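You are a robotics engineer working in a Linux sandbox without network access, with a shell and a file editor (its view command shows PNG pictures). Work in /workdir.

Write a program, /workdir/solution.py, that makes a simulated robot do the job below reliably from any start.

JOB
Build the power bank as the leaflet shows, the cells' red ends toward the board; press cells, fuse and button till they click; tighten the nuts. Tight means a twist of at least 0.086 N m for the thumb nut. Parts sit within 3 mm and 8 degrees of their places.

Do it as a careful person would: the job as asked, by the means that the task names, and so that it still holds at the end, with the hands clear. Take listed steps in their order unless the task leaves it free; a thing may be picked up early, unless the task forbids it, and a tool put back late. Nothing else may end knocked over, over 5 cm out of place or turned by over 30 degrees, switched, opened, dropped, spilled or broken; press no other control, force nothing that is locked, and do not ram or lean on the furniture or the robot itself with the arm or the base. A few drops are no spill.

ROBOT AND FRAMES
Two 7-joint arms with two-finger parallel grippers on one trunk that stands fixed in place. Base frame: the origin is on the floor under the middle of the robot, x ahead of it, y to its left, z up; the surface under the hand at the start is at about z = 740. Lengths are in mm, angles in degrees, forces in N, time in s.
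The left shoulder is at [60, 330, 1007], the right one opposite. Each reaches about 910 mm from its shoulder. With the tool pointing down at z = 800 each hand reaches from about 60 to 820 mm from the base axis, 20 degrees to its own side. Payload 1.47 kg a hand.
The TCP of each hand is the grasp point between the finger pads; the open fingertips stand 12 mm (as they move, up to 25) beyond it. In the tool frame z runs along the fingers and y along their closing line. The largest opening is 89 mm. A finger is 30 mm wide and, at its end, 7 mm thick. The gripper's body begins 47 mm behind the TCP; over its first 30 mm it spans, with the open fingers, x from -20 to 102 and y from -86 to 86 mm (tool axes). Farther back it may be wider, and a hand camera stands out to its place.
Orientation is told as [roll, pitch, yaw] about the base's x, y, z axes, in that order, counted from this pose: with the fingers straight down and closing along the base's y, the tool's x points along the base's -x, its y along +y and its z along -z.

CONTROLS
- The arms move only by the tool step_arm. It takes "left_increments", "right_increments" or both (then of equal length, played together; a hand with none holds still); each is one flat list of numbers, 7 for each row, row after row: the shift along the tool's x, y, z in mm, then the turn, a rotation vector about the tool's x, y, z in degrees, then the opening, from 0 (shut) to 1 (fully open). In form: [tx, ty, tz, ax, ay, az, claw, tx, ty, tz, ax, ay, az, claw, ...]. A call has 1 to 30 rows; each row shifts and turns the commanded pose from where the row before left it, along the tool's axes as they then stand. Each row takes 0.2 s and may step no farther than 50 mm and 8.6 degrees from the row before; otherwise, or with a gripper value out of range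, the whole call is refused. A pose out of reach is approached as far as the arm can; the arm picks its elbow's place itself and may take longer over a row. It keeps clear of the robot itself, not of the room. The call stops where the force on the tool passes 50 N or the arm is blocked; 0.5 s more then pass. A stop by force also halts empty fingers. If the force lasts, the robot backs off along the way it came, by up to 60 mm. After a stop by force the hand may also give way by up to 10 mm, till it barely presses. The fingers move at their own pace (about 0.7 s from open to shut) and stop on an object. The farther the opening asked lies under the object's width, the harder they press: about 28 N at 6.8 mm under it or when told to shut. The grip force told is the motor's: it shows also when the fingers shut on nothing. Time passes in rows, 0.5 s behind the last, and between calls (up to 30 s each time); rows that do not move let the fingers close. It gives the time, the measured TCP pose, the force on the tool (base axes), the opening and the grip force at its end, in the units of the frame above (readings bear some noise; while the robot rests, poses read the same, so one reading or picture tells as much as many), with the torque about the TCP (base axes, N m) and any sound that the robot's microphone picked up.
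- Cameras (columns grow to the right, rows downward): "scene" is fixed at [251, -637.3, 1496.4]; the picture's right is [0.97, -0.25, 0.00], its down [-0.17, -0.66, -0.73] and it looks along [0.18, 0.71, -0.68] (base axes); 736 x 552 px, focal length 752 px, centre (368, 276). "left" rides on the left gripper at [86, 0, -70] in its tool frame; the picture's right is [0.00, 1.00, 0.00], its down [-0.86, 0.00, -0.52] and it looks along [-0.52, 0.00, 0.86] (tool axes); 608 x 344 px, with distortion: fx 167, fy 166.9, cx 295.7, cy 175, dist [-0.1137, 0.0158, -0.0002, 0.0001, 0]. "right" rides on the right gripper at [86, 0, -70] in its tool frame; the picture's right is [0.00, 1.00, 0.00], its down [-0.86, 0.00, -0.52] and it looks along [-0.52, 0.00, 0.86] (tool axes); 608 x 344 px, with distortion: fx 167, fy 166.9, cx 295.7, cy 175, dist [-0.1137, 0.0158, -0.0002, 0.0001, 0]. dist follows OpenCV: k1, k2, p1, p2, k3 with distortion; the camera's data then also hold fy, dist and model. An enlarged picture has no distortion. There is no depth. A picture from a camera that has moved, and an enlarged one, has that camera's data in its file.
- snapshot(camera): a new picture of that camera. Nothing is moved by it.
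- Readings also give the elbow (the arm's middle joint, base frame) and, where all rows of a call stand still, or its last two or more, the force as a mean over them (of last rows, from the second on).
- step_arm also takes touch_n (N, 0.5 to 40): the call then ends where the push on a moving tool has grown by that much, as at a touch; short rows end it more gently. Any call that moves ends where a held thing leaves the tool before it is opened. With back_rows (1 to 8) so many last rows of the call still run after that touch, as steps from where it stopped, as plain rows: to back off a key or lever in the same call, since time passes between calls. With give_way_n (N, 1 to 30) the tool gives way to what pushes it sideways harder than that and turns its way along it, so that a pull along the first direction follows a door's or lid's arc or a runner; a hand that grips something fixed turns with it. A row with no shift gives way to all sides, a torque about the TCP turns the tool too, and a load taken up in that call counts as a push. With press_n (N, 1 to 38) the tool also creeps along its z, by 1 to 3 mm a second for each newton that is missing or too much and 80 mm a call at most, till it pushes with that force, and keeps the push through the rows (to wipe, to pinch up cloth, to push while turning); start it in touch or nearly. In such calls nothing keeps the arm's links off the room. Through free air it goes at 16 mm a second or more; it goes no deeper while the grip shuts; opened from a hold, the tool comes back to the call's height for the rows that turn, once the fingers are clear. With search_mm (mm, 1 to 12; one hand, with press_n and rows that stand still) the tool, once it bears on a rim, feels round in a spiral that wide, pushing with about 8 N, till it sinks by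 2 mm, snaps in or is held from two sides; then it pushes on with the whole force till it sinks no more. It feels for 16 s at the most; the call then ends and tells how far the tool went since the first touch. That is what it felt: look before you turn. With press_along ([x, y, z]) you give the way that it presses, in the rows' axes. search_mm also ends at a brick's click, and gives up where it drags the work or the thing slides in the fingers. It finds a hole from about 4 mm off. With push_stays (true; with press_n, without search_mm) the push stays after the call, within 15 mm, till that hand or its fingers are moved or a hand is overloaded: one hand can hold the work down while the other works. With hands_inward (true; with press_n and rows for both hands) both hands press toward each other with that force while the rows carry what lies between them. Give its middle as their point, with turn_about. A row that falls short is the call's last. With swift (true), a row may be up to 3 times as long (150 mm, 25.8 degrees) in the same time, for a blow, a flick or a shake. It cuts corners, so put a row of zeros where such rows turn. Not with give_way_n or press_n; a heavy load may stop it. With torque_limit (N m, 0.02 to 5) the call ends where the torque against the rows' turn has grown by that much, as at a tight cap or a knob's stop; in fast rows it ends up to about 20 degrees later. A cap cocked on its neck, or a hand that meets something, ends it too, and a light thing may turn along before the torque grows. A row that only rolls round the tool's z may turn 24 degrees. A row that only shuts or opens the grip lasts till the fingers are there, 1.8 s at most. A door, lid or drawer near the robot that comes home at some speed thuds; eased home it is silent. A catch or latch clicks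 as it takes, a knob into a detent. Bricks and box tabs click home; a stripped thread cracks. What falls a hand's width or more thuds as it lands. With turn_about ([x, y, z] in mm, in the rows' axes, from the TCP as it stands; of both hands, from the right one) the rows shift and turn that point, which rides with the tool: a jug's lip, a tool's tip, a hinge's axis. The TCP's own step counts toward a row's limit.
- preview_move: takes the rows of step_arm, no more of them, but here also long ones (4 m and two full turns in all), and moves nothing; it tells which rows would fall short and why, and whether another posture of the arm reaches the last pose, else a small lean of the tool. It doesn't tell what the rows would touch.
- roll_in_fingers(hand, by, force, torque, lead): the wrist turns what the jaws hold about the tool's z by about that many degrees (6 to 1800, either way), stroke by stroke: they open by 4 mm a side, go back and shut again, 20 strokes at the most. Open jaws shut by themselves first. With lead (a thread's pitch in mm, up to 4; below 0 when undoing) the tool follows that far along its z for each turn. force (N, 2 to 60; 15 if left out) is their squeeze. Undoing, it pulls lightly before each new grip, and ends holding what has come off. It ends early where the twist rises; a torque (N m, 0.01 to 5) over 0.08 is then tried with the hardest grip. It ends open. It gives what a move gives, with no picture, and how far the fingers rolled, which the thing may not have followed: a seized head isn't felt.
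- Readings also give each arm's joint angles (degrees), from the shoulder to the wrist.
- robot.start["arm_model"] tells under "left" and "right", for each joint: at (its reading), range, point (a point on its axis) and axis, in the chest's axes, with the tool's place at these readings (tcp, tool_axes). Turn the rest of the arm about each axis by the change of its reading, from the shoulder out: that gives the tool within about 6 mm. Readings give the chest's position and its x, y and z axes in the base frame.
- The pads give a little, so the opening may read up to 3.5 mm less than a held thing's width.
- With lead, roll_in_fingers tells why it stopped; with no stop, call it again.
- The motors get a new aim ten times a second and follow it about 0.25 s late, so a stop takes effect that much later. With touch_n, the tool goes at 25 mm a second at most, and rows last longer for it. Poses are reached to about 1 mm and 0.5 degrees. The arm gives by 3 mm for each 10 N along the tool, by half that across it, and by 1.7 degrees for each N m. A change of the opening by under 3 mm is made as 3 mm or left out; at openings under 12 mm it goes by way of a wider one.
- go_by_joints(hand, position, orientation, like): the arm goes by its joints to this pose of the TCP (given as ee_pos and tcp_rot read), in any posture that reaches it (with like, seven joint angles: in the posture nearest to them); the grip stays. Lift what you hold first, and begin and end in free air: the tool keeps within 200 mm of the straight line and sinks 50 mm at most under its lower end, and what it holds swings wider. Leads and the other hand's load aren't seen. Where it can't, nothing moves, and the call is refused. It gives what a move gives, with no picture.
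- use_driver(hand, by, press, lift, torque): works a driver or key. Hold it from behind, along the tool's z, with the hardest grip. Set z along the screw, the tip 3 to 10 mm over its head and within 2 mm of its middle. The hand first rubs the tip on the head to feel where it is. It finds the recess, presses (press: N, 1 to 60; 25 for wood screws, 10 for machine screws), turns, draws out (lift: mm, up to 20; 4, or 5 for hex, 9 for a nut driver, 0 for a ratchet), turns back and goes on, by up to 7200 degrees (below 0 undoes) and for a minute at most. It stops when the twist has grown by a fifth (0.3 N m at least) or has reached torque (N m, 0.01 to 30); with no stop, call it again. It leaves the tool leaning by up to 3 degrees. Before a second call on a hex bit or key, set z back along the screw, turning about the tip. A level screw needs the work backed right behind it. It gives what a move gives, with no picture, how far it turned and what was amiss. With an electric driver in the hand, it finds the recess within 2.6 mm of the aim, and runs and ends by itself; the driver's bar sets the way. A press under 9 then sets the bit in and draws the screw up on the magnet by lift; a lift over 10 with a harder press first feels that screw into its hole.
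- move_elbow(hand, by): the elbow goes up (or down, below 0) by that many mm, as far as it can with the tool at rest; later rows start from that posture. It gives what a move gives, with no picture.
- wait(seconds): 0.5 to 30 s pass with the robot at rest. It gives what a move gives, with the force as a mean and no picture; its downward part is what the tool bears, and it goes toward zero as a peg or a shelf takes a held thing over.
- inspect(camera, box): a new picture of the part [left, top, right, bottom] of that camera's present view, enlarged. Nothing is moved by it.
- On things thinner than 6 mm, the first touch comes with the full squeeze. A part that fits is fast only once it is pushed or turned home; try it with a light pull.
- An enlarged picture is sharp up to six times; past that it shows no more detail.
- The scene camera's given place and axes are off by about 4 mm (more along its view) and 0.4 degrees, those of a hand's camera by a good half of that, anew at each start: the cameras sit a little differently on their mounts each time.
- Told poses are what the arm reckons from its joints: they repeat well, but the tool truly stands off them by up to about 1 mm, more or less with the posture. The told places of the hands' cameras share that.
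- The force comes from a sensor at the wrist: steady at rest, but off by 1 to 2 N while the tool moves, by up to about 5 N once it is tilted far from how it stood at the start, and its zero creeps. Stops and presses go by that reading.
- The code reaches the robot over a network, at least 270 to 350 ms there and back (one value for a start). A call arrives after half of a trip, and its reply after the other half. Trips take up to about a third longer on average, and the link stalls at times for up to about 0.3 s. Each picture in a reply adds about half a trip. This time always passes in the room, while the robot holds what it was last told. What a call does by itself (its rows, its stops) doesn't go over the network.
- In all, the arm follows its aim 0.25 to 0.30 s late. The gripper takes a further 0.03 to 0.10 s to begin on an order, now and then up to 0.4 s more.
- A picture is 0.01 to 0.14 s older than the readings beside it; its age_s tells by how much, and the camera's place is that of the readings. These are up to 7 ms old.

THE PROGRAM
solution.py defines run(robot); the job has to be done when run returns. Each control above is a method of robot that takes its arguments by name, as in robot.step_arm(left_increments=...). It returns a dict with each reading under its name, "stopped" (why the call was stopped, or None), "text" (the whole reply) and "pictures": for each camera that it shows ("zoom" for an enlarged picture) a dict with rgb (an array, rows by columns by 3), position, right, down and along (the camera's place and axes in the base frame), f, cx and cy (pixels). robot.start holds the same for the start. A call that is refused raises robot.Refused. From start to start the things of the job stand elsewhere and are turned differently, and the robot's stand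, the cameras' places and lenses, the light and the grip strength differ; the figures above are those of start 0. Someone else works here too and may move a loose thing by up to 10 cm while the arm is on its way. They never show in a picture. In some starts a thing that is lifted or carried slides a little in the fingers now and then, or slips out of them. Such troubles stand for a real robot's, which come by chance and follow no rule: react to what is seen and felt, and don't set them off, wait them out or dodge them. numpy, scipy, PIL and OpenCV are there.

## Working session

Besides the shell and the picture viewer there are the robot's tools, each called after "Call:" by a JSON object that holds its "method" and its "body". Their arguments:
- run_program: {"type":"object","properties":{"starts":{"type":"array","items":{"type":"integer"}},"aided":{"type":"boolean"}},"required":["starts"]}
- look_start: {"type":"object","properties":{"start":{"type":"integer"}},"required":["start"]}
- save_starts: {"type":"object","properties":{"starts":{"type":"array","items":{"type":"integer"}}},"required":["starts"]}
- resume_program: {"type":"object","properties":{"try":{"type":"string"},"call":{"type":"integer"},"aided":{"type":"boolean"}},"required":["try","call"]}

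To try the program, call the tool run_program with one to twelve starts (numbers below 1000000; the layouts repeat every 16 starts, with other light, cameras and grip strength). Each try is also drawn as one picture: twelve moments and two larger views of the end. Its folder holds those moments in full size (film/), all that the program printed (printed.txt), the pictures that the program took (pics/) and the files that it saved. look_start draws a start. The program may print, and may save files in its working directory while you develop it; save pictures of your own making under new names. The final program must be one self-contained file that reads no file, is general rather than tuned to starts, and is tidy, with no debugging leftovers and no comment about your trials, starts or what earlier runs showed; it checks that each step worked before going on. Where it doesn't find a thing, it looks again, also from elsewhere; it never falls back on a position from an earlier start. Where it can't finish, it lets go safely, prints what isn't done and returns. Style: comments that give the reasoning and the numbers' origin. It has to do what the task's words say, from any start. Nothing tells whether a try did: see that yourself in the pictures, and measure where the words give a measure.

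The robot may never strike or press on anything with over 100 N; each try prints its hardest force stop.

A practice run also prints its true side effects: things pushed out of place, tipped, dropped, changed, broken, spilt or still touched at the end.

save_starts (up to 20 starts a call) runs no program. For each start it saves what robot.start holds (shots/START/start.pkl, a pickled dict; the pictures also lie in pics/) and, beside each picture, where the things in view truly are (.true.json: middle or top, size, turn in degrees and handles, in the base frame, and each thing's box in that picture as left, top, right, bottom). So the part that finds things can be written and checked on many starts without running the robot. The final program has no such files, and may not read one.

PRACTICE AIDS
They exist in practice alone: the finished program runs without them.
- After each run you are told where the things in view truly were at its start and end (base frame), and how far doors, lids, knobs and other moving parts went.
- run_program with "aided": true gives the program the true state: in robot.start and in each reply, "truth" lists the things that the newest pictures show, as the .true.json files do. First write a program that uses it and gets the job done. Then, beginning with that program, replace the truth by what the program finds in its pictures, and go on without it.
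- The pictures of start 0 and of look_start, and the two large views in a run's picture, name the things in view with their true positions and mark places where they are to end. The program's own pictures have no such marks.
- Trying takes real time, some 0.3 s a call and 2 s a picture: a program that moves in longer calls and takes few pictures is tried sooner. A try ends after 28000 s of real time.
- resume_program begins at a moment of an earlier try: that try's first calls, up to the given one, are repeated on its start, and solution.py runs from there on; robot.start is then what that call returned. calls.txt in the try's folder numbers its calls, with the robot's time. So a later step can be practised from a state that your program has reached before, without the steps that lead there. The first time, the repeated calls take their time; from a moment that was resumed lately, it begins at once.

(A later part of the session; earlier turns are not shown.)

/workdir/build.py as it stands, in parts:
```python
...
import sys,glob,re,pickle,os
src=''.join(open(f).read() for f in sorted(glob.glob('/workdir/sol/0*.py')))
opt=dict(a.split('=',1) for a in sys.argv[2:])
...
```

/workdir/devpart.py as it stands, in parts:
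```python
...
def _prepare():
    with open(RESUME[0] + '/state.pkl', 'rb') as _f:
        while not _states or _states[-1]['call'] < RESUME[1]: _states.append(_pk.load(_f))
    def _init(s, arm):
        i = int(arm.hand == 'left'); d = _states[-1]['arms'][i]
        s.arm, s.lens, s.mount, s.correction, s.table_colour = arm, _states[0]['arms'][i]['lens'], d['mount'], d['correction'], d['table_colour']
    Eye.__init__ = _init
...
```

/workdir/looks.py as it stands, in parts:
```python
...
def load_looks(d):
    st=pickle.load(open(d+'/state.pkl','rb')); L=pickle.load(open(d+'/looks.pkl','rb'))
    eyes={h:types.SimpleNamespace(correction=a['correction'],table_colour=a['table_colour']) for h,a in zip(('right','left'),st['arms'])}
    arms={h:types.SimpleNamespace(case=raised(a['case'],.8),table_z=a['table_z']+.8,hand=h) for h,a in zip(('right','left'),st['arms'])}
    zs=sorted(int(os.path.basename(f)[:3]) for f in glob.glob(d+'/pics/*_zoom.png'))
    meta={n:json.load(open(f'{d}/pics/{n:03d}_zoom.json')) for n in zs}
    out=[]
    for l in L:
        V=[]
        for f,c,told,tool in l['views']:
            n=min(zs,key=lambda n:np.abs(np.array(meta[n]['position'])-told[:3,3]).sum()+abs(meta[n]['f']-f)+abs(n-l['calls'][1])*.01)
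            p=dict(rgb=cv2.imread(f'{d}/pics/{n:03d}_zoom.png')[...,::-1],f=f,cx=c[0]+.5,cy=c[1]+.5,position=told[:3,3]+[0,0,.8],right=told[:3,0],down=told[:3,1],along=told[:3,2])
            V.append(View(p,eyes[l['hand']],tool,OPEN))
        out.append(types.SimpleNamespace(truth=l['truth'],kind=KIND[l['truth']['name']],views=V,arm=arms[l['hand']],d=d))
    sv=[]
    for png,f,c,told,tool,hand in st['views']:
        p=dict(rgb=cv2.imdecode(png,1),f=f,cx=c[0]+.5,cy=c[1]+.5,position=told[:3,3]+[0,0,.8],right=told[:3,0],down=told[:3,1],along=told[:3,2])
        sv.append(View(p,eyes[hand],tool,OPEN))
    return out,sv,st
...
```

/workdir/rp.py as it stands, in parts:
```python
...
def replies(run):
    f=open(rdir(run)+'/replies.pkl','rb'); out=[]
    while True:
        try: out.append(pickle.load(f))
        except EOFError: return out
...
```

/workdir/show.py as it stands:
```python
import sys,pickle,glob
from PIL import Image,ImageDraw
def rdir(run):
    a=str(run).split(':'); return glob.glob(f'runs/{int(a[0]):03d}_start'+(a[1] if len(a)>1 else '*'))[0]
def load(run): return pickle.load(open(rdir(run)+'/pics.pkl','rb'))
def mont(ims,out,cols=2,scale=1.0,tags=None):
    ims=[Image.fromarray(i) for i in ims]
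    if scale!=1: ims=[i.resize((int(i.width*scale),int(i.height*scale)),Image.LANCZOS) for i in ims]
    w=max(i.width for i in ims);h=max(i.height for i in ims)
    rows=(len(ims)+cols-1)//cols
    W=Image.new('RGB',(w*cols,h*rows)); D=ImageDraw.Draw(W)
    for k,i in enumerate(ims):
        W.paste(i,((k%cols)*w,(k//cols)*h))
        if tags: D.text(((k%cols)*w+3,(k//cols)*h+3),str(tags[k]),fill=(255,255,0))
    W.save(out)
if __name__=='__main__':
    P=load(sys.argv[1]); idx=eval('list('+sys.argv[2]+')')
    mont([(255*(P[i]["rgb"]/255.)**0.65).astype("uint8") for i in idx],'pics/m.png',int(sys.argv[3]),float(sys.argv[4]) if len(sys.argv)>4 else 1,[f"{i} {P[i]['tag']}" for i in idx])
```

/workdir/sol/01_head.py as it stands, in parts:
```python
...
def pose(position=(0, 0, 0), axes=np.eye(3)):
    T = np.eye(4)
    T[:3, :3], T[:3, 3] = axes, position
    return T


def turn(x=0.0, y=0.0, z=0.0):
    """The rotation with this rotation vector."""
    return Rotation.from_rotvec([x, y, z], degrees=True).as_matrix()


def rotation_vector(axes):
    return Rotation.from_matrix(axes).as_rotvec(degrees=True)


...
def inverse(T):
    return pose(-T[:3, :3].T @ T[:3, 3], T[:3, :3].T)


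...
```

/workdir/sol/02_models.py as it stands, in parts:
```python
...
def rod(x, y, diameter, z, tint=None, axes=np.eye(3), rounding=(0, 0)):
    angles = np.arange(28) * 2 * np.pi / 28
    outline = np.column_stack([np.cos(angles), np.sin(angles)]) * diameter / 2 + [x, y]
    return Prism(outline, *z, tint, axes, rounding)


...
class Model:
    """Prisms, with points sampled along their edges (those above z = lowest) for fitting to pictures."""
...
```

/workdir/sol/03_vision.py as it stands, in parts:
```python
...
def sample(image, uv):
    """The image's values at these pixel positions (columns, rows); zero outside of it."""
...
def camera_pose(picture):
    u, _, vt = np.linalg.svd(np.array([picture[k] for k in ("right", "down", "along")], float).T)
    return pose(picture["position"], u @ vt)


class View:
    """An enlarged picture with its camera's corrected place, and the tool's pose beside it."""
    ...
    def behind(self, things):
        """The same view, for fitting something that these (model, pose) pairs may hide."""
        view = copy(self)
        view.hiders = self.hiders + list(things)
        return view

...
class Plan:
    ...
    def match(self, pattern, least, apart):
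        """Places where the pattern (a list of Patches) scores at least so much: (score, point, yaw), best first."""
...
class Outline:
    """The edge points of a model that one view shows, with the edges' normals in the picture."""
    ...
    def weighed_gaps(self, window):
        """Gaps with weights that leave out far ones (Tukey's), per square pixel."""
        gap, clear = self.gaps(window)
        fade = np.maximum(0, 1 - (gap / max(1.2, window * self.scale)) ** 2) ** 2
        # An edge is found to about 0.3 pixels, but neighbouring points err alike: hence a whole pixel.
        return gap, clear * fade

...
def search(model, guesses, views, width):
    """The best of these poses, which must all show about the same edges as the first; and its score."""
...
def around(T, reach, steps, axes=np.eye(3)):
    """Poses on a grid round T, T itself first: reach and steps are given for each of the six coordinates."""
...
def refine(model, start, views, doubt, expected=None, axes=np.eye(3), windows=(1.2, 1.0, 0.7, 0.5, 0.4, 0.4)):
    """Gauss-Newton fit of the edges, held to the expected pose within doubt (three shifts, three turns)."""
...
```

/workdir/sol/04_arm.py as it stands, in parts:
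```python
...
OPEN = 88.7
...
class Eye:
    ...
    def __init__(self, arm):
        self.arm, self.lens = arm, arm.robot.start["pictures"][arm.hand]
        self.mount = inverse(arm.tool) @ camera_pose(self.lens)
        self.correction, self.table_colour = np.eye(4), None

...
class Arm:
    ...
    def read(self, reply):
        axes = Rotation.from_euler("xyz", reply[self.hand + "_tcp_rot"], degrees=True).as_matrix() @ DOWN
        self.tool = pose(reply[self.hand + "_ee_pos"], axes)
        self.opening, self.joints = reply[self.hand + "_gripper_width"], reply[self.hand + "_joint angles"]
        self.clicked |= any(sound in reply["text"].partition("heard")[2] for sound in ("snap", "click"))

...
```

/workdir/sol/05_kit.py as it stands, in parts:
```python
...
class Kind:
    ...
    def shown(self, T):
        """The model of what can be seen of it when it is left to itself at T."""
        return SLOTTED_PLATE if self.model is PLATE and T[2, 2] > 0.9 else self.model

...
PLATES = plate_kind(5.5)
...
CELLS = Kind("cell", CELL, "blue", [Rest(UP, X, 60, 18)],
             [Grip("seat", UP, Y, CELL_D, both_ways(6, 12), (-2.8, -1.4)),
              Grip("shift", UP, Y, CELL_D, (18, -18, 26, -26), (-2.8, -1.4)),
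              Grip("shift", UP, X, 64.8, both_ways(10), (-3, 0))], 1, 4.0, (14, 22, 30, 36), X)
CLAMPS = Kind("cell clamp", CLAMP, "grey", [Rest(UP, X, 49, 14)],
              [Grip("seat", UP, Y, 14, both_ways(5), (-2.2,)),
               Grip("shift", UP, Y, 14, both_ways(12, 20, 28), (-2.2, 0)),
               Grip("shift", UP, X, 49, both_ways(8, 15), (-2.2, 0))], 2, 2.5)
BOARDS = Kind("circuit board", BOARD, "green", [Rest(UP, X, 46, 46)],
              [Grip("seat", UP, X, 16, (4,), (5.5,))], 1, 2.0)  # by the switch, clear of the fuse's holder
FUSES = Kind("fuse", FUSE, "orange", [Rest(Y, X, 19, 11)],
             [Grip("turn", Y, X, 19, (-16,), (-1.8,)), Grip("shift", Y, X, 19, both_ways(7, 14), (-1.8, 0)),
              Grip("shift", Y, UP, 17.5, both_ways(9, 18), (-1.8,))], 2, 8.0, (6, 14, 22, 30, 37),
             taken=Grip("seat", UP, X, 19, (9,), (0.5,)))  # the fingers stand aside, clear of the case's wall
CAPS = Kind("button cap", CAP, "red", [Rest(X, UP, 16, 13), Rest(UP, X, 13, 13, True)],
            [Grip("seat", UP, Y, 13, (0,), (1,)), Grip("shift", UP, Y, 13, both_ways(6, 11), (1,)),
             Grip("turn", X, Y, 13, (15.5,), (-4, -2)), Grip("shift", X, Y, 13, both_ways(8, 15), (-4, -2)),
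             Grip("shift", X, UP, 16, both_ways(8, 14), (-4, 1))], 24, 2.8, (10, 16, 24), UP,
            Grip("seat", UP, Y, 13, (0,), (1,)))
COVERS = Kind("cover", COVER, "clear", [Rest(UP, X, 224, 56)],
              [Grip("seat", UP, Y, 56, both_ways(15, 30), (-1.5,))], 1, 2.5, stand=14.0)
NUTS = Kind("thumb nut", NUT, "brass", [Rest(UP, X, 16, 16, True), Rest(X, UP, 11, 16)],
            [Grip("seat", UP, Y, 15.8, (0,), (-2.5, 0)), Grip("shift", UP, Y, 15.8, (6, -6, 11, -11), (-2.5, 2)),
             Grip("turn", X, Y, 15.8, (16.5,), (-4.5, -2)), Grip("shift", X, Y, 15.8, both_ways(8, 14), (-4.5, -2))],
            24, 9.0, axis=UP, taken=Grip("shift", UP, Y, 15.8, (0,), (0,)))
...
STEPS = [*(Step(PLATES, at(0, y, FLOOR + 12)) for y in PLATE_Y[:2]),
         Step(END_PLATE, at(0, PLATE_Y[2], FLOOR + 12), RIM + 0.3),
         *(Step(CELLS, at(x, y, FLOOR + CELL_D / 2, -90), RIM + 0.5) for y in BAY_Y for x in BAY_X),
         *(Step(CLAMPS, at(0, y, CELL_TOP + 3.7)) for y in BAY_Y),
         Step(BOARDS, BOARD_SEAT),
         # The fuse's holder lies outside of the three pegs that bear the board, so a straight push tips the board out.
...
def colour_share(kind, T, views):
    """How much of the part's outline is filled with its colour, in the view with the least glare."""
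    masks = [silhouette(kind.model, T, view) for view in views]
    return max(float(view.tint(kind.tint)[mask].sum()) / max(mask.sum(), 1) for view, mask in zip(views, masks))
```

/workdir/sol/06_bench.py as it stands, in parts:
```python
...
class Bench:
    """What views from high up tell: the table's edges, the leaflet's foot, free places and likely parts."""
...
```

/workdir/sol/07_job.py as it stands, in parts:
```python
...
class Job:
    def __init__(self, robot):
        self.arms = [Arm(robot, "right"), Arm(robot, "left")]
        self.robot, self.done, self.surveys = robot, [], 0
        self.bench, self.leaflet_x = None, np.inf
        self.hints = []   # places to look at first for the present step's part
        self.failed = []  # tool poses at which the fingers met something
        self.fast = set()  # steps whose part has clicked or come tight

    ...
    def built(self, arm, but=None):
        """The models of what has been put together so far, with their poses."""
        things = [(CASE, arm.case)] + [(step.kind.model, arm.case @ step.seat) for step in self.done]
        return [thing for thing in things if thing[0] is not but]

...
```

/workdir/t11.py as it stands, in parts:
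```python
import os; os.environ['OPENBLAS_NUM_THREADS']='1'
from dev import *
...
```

```bash
cd /workdir && python3 - <<'E'
import json,glob,numpy as np
for s in range(16):
    f=glob.glob(f'shots/{s}/pics/*scene*.true.json') or glob.glob(f'shots/{s}/*scene*.true.json')
    if not f: print(s,'none'); continue
    d=json.load(open(f[0]))
    if s==0: print(str(d)[:600])
    things=d if isinstance(d,list) else d.get('things',d)
    out=[]
    for t in things:
        p=t.get('middle') or t.get('top')
        r=min(np.hypot(p[0]-60,p[1]-330),np.hypot(p[0]-60,p[1]+330))
        if r>660 or p[0]>690 or p[0]<235: out.append(f"{t['name'].split()[-1]}({p[0]:.0f},{p[1]:.0f} r{r:.0f})")
    print(s,len(things),' '.join(out))
E
grep -h "@ case" runs/029*/log.txt
```

```text
{'time_s': 0.0, 'things': [{'name': 'contact plate', 'centre': [278.0, 135.0, 755.0], 'size': [3.0, 49.0, 24.0], 'yaw': -90.0, 'tilt': 0, 'foot_top_z': [743.0, 767.0], 'box': [231, 283, 267, 299]}, {'name': 'contact plate', 'centre': [278.0, 95.0, 755.0], 'size': [3.0, 49.0, 24.0], 'yaw': -90.0, 'tilt': 0, 'foot_top_z': [743.0, 767.0], 'box': [234, 303, 272, 319]}, {'name': 'contact plate', 'centre': [278.0, 55.0, 755.0], 'size': [3.0, 49.0, 24.0], 'yaw': -90.0, 'tilt': 0, 'foot_top_z': [743.0, 767.0], 'box': [238, 323, 276, 340]}, {'name': 'cell clamp', 'centre': [468.0, 178.0, 744.0], 'size'
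  @ case [403.  56. 740.] leaflet 664.0 
  @ case [553. -97. 740.] leaflet 808.0 
  @ case [508.   8. 740.] leaflet 756.0 
  @ case [406. -46. 740.] leaflet 668.0 
  @ case [406.  53. 740.] leaflet 668.0 
  @ case [559.   5. 740.] leaflet 798.0 
  @ case [559.   2. 740.] leaflet 772.0 
  @ case [505.   8. 740.] leaflet 740.0 Traceback (most recent call last):
  File "<stdin>", line 11, in <module>
TypeError: 'NoneType' object is not subscriptable
```

```bash
cd /workdir && python3 - <<'E'
import json,glob,numpy as np
for s in range(16):
    things={}
    for f in glob.glob(f'shots/{s}/pics/*.true.json'):
        for t in json.load(open(f))['things']:
            things[(t['name'],tuple(t.get('centre') or t.get('top')))]=t
    if s==0: print(set(k[0] for k in things))
    out=[]
    for (n,p),t in things.items():
        r=min(np.hypot(p[0]-60,p[1]-330),np.hypot(p[0]-60,p[1]+330))
        if n=='clear cover': out.insert(0,f'case x {p[0]-115.5:.0f} y {p[1]:.0f}:')
        elif r>650 or p[0]>680 or p[0]<235: out.append(f"{n.split()[-1]}({p[0]:.0f},{p[1]:.0f} r{r:.0f})")
    print(s,len(things),' '.join(out))
E
python3 - <<'E'
import sys; sys.path.insert(0,'/workdir')
import cv2,numpy as np
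from show import mont
ims=[cv2.imread(f'/workdir/runs/029_start{s}/film/00_0s.png')[...,::-1] for s in (42,39,38,32)]
mont(ims,'/workdir/pics/m.png',2,1)
E
```

```text
{'cell clamp', 'thumb nut', 'blue cell', 'orange fuse', 'clear cover', 'red button cap', 'circuit board', 'contact plate'}
0 16 case x 408 y 55: cell(224,212 r202)
1 16 case x 558 y -95: board(747,-258 r691) cell(693,91 r677)
2 16 case x 508 y 5:
3 16 case x 408 y -45: clamp(224,167 r231) nut(217,14 r353)
4 16 case x 408 y -45:
5 16 case x 408 y 55:
6 16 case x 558 y 5: cell(720,165 r680) cell(692,222 r641) fuse(736,-58 r729) cap(696,-142 r663)
7 16 case x 558 y 5: cell(710,165 r671)
8 16 case x 458 y -45: fuse(659,-25 r672)
9 16 case x 458 y 55: clamp(655,15 r673)
10 16 case x 508 y 5: cell(698,-22 r708) fuse(705,-182 r662)
11 16 case x 458 y 105:
12 16 case x 408 y 5: nut(214,-37 r331)
13 16 case x 558 y -45: cell(755,4 r768) cap(744,-88 r726) nut(693,-296 r634)
14 16 case x 458 y 55: clamp(659,-76 r651) cell(655,19 r671)
15 16 case x 408 y 105: cell(228,125 r265)
```

View /workdir/pics/m.png

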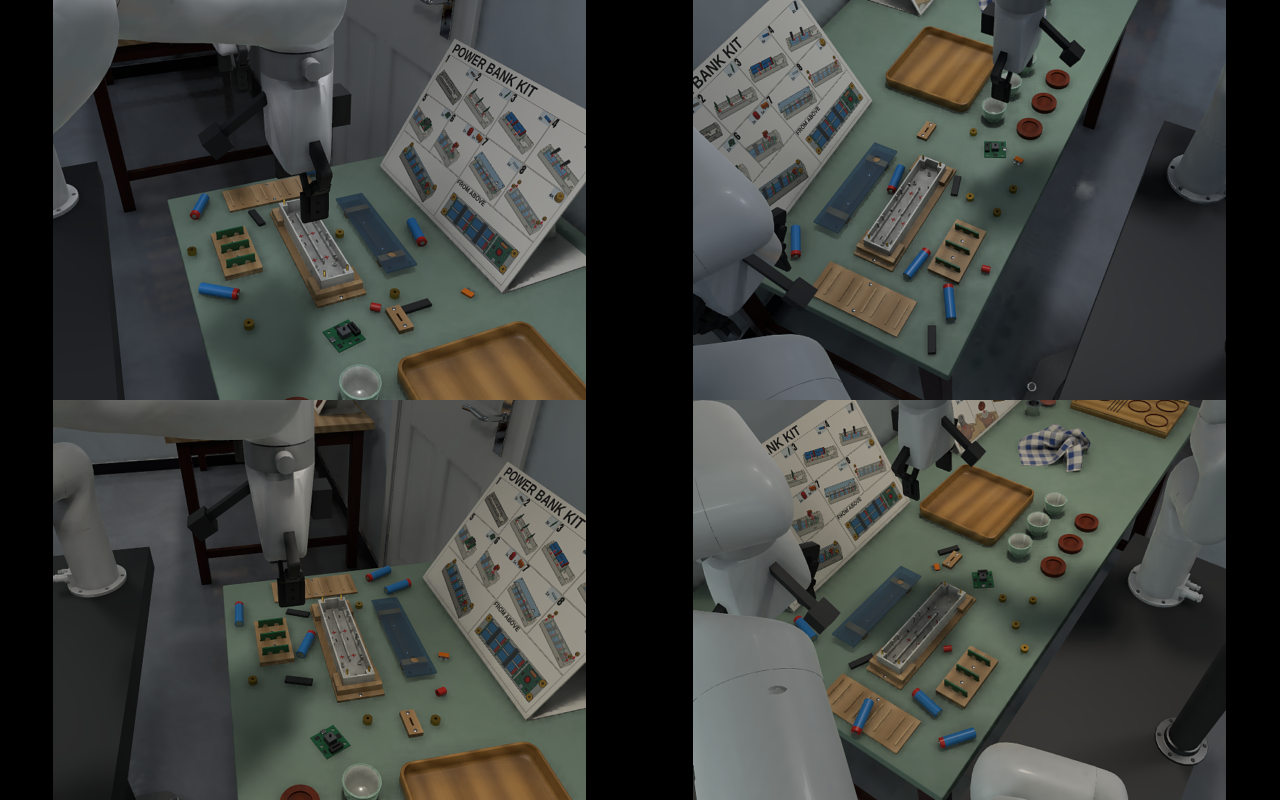

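```bash
cd /workdir && cat t12.py | head -60; ls runs/029_start42/pics | head -8; cat runs/029_start42/pics/$(ls runs/029_start42/pics | grep json | sed -n 6p) | head -c 900
```

```text
from looks import *
import multiprocessing as mp
def work(d):
    L,sv,st=load_looks(d); T=json.load(open(d+'/truth.json')); rows=[]
    for i,l in enumerate(L):
        if l.kind.name not in sys.argv[1].split(',') and sys.argv[1]!='all': continue
        k=l.kind; V=[v.behind([(CASE,l.arm.case)]) for v in l.views]; t0=time.time()
        f=next(parts_near(k,np.array(l.truth['centre']),V,l.arm.table_z),None)
        if f is None: rows.append((d,i,k.name,'none')); continue
        sh=round(colour_share(k,f.pose,V),2)
        e=f.pose[:3,3]-l.truth['centre']; up=np.degrees(np.arccos(np.abs(f.pose[2,:3]).max()))
        rows.append((d[-7:],i,k.name,e,round(f.match,2),sh,'tilt',round(up),l.truth['tilt'],'yaw',round(wrap(bearing(f.pose[:3,2 if k is CAPS else 0])-l.truth['yaw'])),round(time.time()-t0,1)))
    return rows
if __name__=='__main__':
    with mp.Pool(2) as p: R=sum(p.map(work,DIRS),[])
    for r in sorted(R,key=lambda r:r[2]): print(*r)
000_left.json
000_left.png
000_right.json
000_right.png
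000_scene.json
000_scene.png
004_zoom.json
004_zoom.png
{"position": [499.6, -114.7, 1110.1], "right": [1.0, 0.0026, -0.0033], "down": [0.0039, -0.8553, 0.5182], "along": [-0.0015, -0.5182, -0.8553], "f": 348.2, "cx": 53.7, "cy": 447.6, "age_s": 0.05}
```

```bash
cd /workdir && cat > off.py <<'E'
"""Offline access to a recorded dev run with the present sol/ code."""
import os; os.environ['OPENBLAS_NUM_THREADS']='1'
import glob,pickle,json,re,sys,time,types
exec(compile(''.join(open(f).read() for f in sorted(glob.glob('/workdir/sol/0*.py'))),'sol','exec'))
from show import rdir,mont
np.set_printoptions(precision=2,suppress=True,linewidth=200)
cv2.setNumThreads(1)
VERBOSE=[False]
def six(T): return np.concatenate([T[:3,3],rotation_vector(T[:3,:3])])
def note(*a,**k):
    if VERBOSE[0]: print('  @',*a)
def _all(path):
    f=open(path,'rb'); out=[]
    while True:
        try: out.append(pickle.load(f))
        except EOFError: return out
class Run:
    def __init__(s,run):
        s.d=rdir(run); s.R=_all(s.d+'/replies.pkl'); s.states=_all(s.d+'/state.pkl')
        s.log=open(s.d+'/log.txt').read().split('\n')
        s.looks=[(int(m[1]),m[2]) for m in (re.match(r'#(\d+) look (\w+)',l) for l in s.log) if m]
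        s.files=dict(zip([n for n,_ in s.looks],sorted(glob.glob(s.d+'/pics/*_zoom.png'),key=lambda f:int(os.path.basename(f).split('_')[0]))[-len(s.looks):]))
        s.hands=dict(s.looks)
        start=dict(s.R[0]); start['pictures']={h:s.states[0]['arms'][i]['lens'] for i,h in enumerate(('right','left'))}
        s.robot=types.SimpleNamespace(start=start)
    def job(s,call):
        st=[x for x in s.states if x['call']<=call][-1] if call>=s.states[0]['call'] else s.states[0]
        job=Job(s.robot)
        for a,d in zip(job.arms,st['arms']):
            for k in ('aim','asked','case','table_z','parked'): setattr(a,k,d[k])
            a.eye.mount,a.eye.correction,a.eye.table_colour=d['mount'],d['correction'],d['table_colour']
        job.done=STEPS[:st['done']]; job.leaflet_x=st['leaflet_x']; job.surveys=st['surveys']
        views=[]
        for png,f,c,told,tool,hand in [x['views'] for x in s.states if x['views'] and x['call']<=st['call']][-1]:
            p=dict(rgb=cv2.imdecode(png,1),f=f,cx=c[0]+.5,cy=c[1]+.5,position=told[:3,3],right=told[:3,0],down=told[:3,1],along=told[:3,2])
            views.append(View(p,job.arms[hand=='left'].eye,tool,OPEN))
        job.bench=Bench(views)
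        return job
    def view(s,job,n):
        f=s.files[n]; p=json.load(open(f[:-3]+'json')); p['rgb']=cv2.imread(f)[...,::-1].copy()
        hand=s.hands[n]; eye=job.arms[hand=='left'].eye
        w=[r[hand+'_gripper_width'] for r in s.R[:n+1-(s.states[0]['call'] if s.R[0]['time']>1 else 0)] if hand+'_gripper_width' in r][-1]
        return View(p,eye,camera_pose(p)@inverse(eye.mount),w)
def draw(view,fits=(),text=''):
    im=(255*(view.rgb/255.)**.65).astype(np.uint8)
    for m,T in fits:
        o=Outline(m,T,view)
        if len(o.points):
            g,w=o.weighed_gaps(0.4)
            for uv,ww in zip(np.round(o.uv).astype(int),w):
                if 0<=uv[1]<im.shape[0] and 0<=uv[0]<im.shape[1]: im[uv[1],uv[0]]=(0,255,0) if ww>.4 else (255,0,255)
    cv2.putText(im,text,(3,14),0,.5,(255,255,0))
    return im
E
cat > t21.py <<'E'
from off import *
ims=[]
for s in (32,33,34,36,37,38,39,42):
    r=Run(f'29:{s}'); j=r.job(0); b=j.bench; c=j.arms[0].case
    ys=b.LOW[1]+2*np.arange(len(b.last_x)); d=b.last_x[np.abs(ys-c[1,3])<200]-c[0,3]
    print(s,np.percentile(d,[0,10,25,50,75,90]))
    p=b.plan; im=np.take_along_axis(np.array([sample(v.rgb,uv) for v,uv in zip(p.views,p.pixels)]),p.source[None,...,None],0)[0]
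    im=(255*(im/255)**.65).astype(np.uint8)
    for k,x in enumerate(b.last_x): im[min(int((x-160)/2),349),k]=(255,0,0)
    ims.append(im[::-1,::-1])
mont(ims,'pics/m.png',4,1)
E
python3 t21.py
```

```text
32 [258.6 258.6 260.6 264.6 434.6 452.6]
33 [253.16 255.16 257.16 263.16 267.16 303.16]
34 [244.2 246.2 250.2 258.2 264.2 310.4]
36 [261.59 263.59 267.09 269.59 308.09 431.59]
37 [260.16 260.16 262.16 262.16 264.16 420.56]
38 [237.49 237.49 241.49 245.49 249.49 253.49]
39 [208.64 208.64 212.14 216.64 220.64 222.64]
42 [234.89 234.89 236.89 240.89 242.89 246.89]
```

View /workdir/pics/m.png

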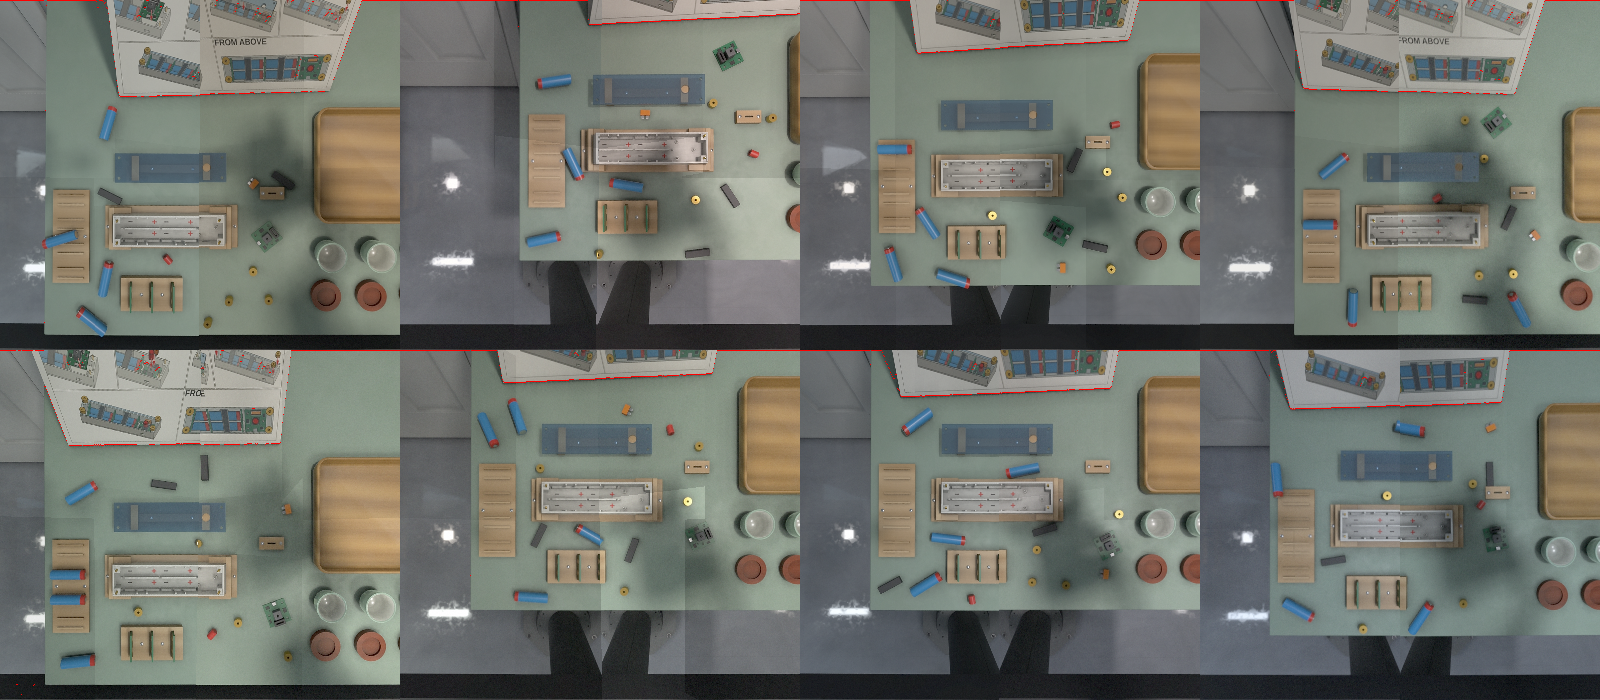

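```bash
cd /workdir && cat > t22.py <<'E'
from off import *
import multiprocessing as mp
KIND={k.name:k for k in (PLATES,CELLS,CLAMPS,BOARDS,FUSES,CAPS,COVERS,NUTS)}
def events(r,tag):
    n=0; step=0
    for l in r.log:
        m=re.match(r'#(\d+) look',l)
        if m: n=int(m[1])
        m=re.match(r'==== step (\d+)',l)
        if m: step=int(m[1])
        if l.startswith('  @ '+tag):
            v=np.array(re.search(r'\[([^\]]*)\]',l)[1].split(),float)
            yield n,step,pose(v[:3],turn(*v[3:])),l
def work(s):
    r=Run(f'29:{s}'); out=[]; job=None; last=-1
    for n,step,T,l in events(r,'measure'):
        if step!=last: job=r.job(n); last=step
        k=STEPS[step].kind; v=r.view(job,n); v=v.behind(job.built(v.eye.arm))
        f=refine(k.shown(T),T,[v],(1,1,.05,.05,.05,.3))
        out.append((k.name,s,n,round(f.match,2),round(colour_share(k,f.pose,[v]),2),l.split(']')[1].split()[0]))
    return out
if __name__=='__main__':
    with mp.Pool(2) as p: R=sum(p.map(work,(32,33,34,36,37,38,39,42)),[])
    for k in KIND:
        rows=sorted([r for r in R if r[0]==k],key=lambda r:r[3])
        print(k,len(rows),'lowest match',[r[1:] for r in rows[:5]],'\n   lowest share',[r[1:] for r in sorted(rows,key=lambda r:r[4])[:4]])
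E
python3 t22.py
cat > t23.py <<'E'
from off import *
r=Run('29:32'); job=r.job(540); v=r.view(job,543); ims=[]
held=pose((-0.07,0.37,24.28),turn(180,0,0)); T=v.tool@held@pose(axes=turn(x=180))
for d in (9,9.5,10,10.5,11):
  for h in (-3.3,-3.7,-4.0):
    M=Model([rod(0,0,15.8,(h,5.5),"brass"),rod(0,0,d,(-5.5,h)),rod(0,0,4.65,(5.5,5.5)),rod(0,0,4.65,(-5.5,-5.5))],.7)
    U,_=search(M,around(T,(2,2,3,0,0,0),(.4,)*6),[v],.5); f=refine(M,U,[v],(2,2,2,.1,.1,.1)); print(d,h,round(f.match,2),six(inverse(v.tool)@f.pose))
E
python3 t23.py
```

```text
contact plate 24 lowest match [(39, 125, np.float64(0.79), np.float64(0.74), '0.65'), (42, 62, np.float64(0.9), np.float64(0.79), '0.68'), (42, 80, np.float64(0.91), np.float64(0.8), '0.72'), (42, 44, np.float64(0.92), np.float64(0.77), '0.68'), (33, 44, np.float64(0.93), np.float64(0.7), '0.3')] 
   lowest share [(33, 44, np.float64(0.93), np.float64(0.7), '0.3'), (33, 80, np.float64(0.93), np.float64(0.7), '0.53'), (33, 62, np.float64(0.93), np.float64(0.71), '0.76'), (39, 125, np.float64(0.79), np.float64(0.74), '0.65')]
cell 50 lowest match [(42, 123, np.float64(0.29), np.float64(0.0), '0.27'), (34, 202, np.float64(0.33), np.float64(0.71), '0.26'), (33, 179, np.float64(0.55), np.float64(0.77), '0.46'), (36, 185, np.float64(0.63), np.float64(0.69), '0.46'), (36, 194, np.float64(0.67), np.float64(0.74), '0.5')] 
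   lowest share [(42, 123, np.float64(0.29), np.float64(0.0), '0.27'), (33, 123, np.float64(0.8), np.float64(0.68), '0.22'), (33, 129, np.float64(0.8), np.float64(0.68), '0.28'), (36, 148, np.float64(0.82), np.float64(0.68), '0.44')]
cell clamp 22 lowest match [(34, 314, 0.0, np.float64(0.51), '0.25'), (34, 320, np.float64(0.12), np.float64(0.69), '0.12'), (34, 290, np.float64(0.39), np.float64(0.93), '0.31'), (34, 226, np.float64(0.7), np.float64(0.89), '0.49'), (38, 241, np.float64(0.71), np.float64(0.58), '0.56')] 
   lowest share [(34, 314, 0.0, np.float64(0.51), '0.25'), (38, 241, np.float64(0.71), np.float64(0.58), '0.56'), (34, 320, np.float64(0.12), np.float64(0.69), '0.12'), (39, 296, np.float64(0.84), np.float64(0.77), '0.67')]
circuit board 6 lowest match [(36, 380, np.float64(0.65), np.float64(0.59), '0.45'), (39, 349, np.float64(0.71), np.float64(0.43), '0.39'), (33, 257, np.float64(0.78), np.float64(0.58), '0.49'), (32, 314, np.float64(0.81), np.float64(0.6), '0.51'), (38, 282, np.float64(0.81), np.float64(0.62), '0.47')] 
   lowest share [(39, 349, np.float64(0.71), np.float64(0.43), '0.39'), (33, 257, np.float64(0.78), np.float64(0.58), '0.49'), (37, 272, np.float64(0.84), np.float64(0.58), '0.58'), (36, 380, np.float64(0.65), np.float64(0.59), '0.45')]
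fuse 11 lowest match [(39, 367, np.float64(0.7), np.float64(0.66), '0.39'), (36, 418, np.float64(0.73), np.float64(0.66), '0.4'), (32, 332, np.float64(0.74), np.float64(0.67), '0.54'), (37, 291, np.float64(0.75), np.float64(0.67), '0.5'), (33, 280, np.float64(0.76), np.float64(0.67), '0.42')] 
   lowest share [(39, 367, np.float64(0.7), np.float64(0.66), '0.39'), (36, 418, np.float64(0.73), np.float64(0.66), '0.4'), (38, 354, np.float64(0.77), np.float64(0.66), '0.65'), (32, 332, np.float64(0.74), np.float64(0.67), '0.54')]
button cap 6 lowest match [(36, 469, np.float64(0.83), np.float64(0.93), '0.5'), (36, 455, np.float64(0.86), np.float64(0.97), '0.67'), (32, 368, np.float64(0.89), np.float64(0.92), '0.66'), (32, 382, np.float64(0.92), np.float64(0.94), '0.73'), (36, 471, np.float64(0.93), np.float64(0.93), '0.73')] 
   lowest share [(37, 333, np.float64(0.93), np.float64(0.91), '0.72'), (32, 368, np.float64(0.89), np.float64(0.92), '0.66'), (36, 469, np.float64(0.83), np.float64(0.93), '0.5'), (36, 471, np.float64(0.93), np.float64(0.93), '0.73')]
cover 3 lowest match [(36, 502, np.float64(0.67), np.float64(0.85), '0.62'), (32, 415, np.float64(0.81), np.float64(0.82), '0.73'), (37, 367, np.float64(0.87), np.float64(0.82), '0.74')] 
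   lowest share [(32, 415, np.float64(0.81), np.float64(0.82), '0.73'), (37, 367, np.float64(0.87), np.float64(0.82), '0.74'), (36, 502, np.float64(0.67), np.float64(0.85), '0.62')]
thumb nut 19 lowest match [(37, 405, 0.0, np.float64(0.11), '0.69'), (37, 416, 0.0, np.float64(0.08), '0.8'), (37, 427, 0.0, np.float64(0.09), '0.85'), (37, 425, np.float64(0.34), np.float64(0.0), '0.31'), (37, 429, np.float64(0.34), np.float64(0.0), '0.35')] 
   lowest share [(37, 425, np.float64(0.34), np.float64(0.0), '0.31'), (37, 429, np.float64(0.34), np.float64(0.0), '0.35'), (37, 416, 0.0, np.float64(0.08), '0.8'), (37, 427, 0.0, np.float64(0.09), '0.85')]
9 -3.3 0.53 [ 0.73  0.59 21.36  0.07 -0.02 -0.  ]
9 -3.7 0.57 [-0.37  0.52 22.82  0.01 -0.06 -0.  ]
9 -4.0 0.58 [-1.22  0.59 23.98 -0.01 -0.14 -0.01]
9.5 -3.3 0.64 [ 0.99  0.36 21.1   0.06 -0.1  -0.  ]
9.5 -3.7 0.62 [-0.07  0.41 22.55  0.01 -0.15  0.  ]
9.5 -4.0 0.59 [-1.    0.51 23.73 -0.02 -0.1  -0.  ]
10 -3.3 0.76 [ 0.66  0.35 21.39 -0.01  0.05 -0.  ]
10 -3.7 0.76 [ 0.09  0.34 22.27  0.    0.03  0.  ]
10 -4.0 0.63 [-0.77  0.4  23.45 -0.03 -0.07  0.  ]
10.5 -3.3 0.67 [ 0.74  0.38 21.19  0.04  0.23  0.  ]
10.5 -3.7 0.65 [-0.34  0.44 22.68  0.03  0.15  0.01]
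10.5 -4.0 0.6 [-1.04  0.46 23.7   0.01 -0.02  0.  ]
11 -3.3 0.55 [ 0.21  0.72 21.7   0.01  0.15 -0.01]
11 -3.7 0.53 [-0.76  0.75 23.09  0.08  0.08 -0.01]
11 -4.0 0.56 [-1.36  0.69 24.02  0.06  0.01 -0.01]
```

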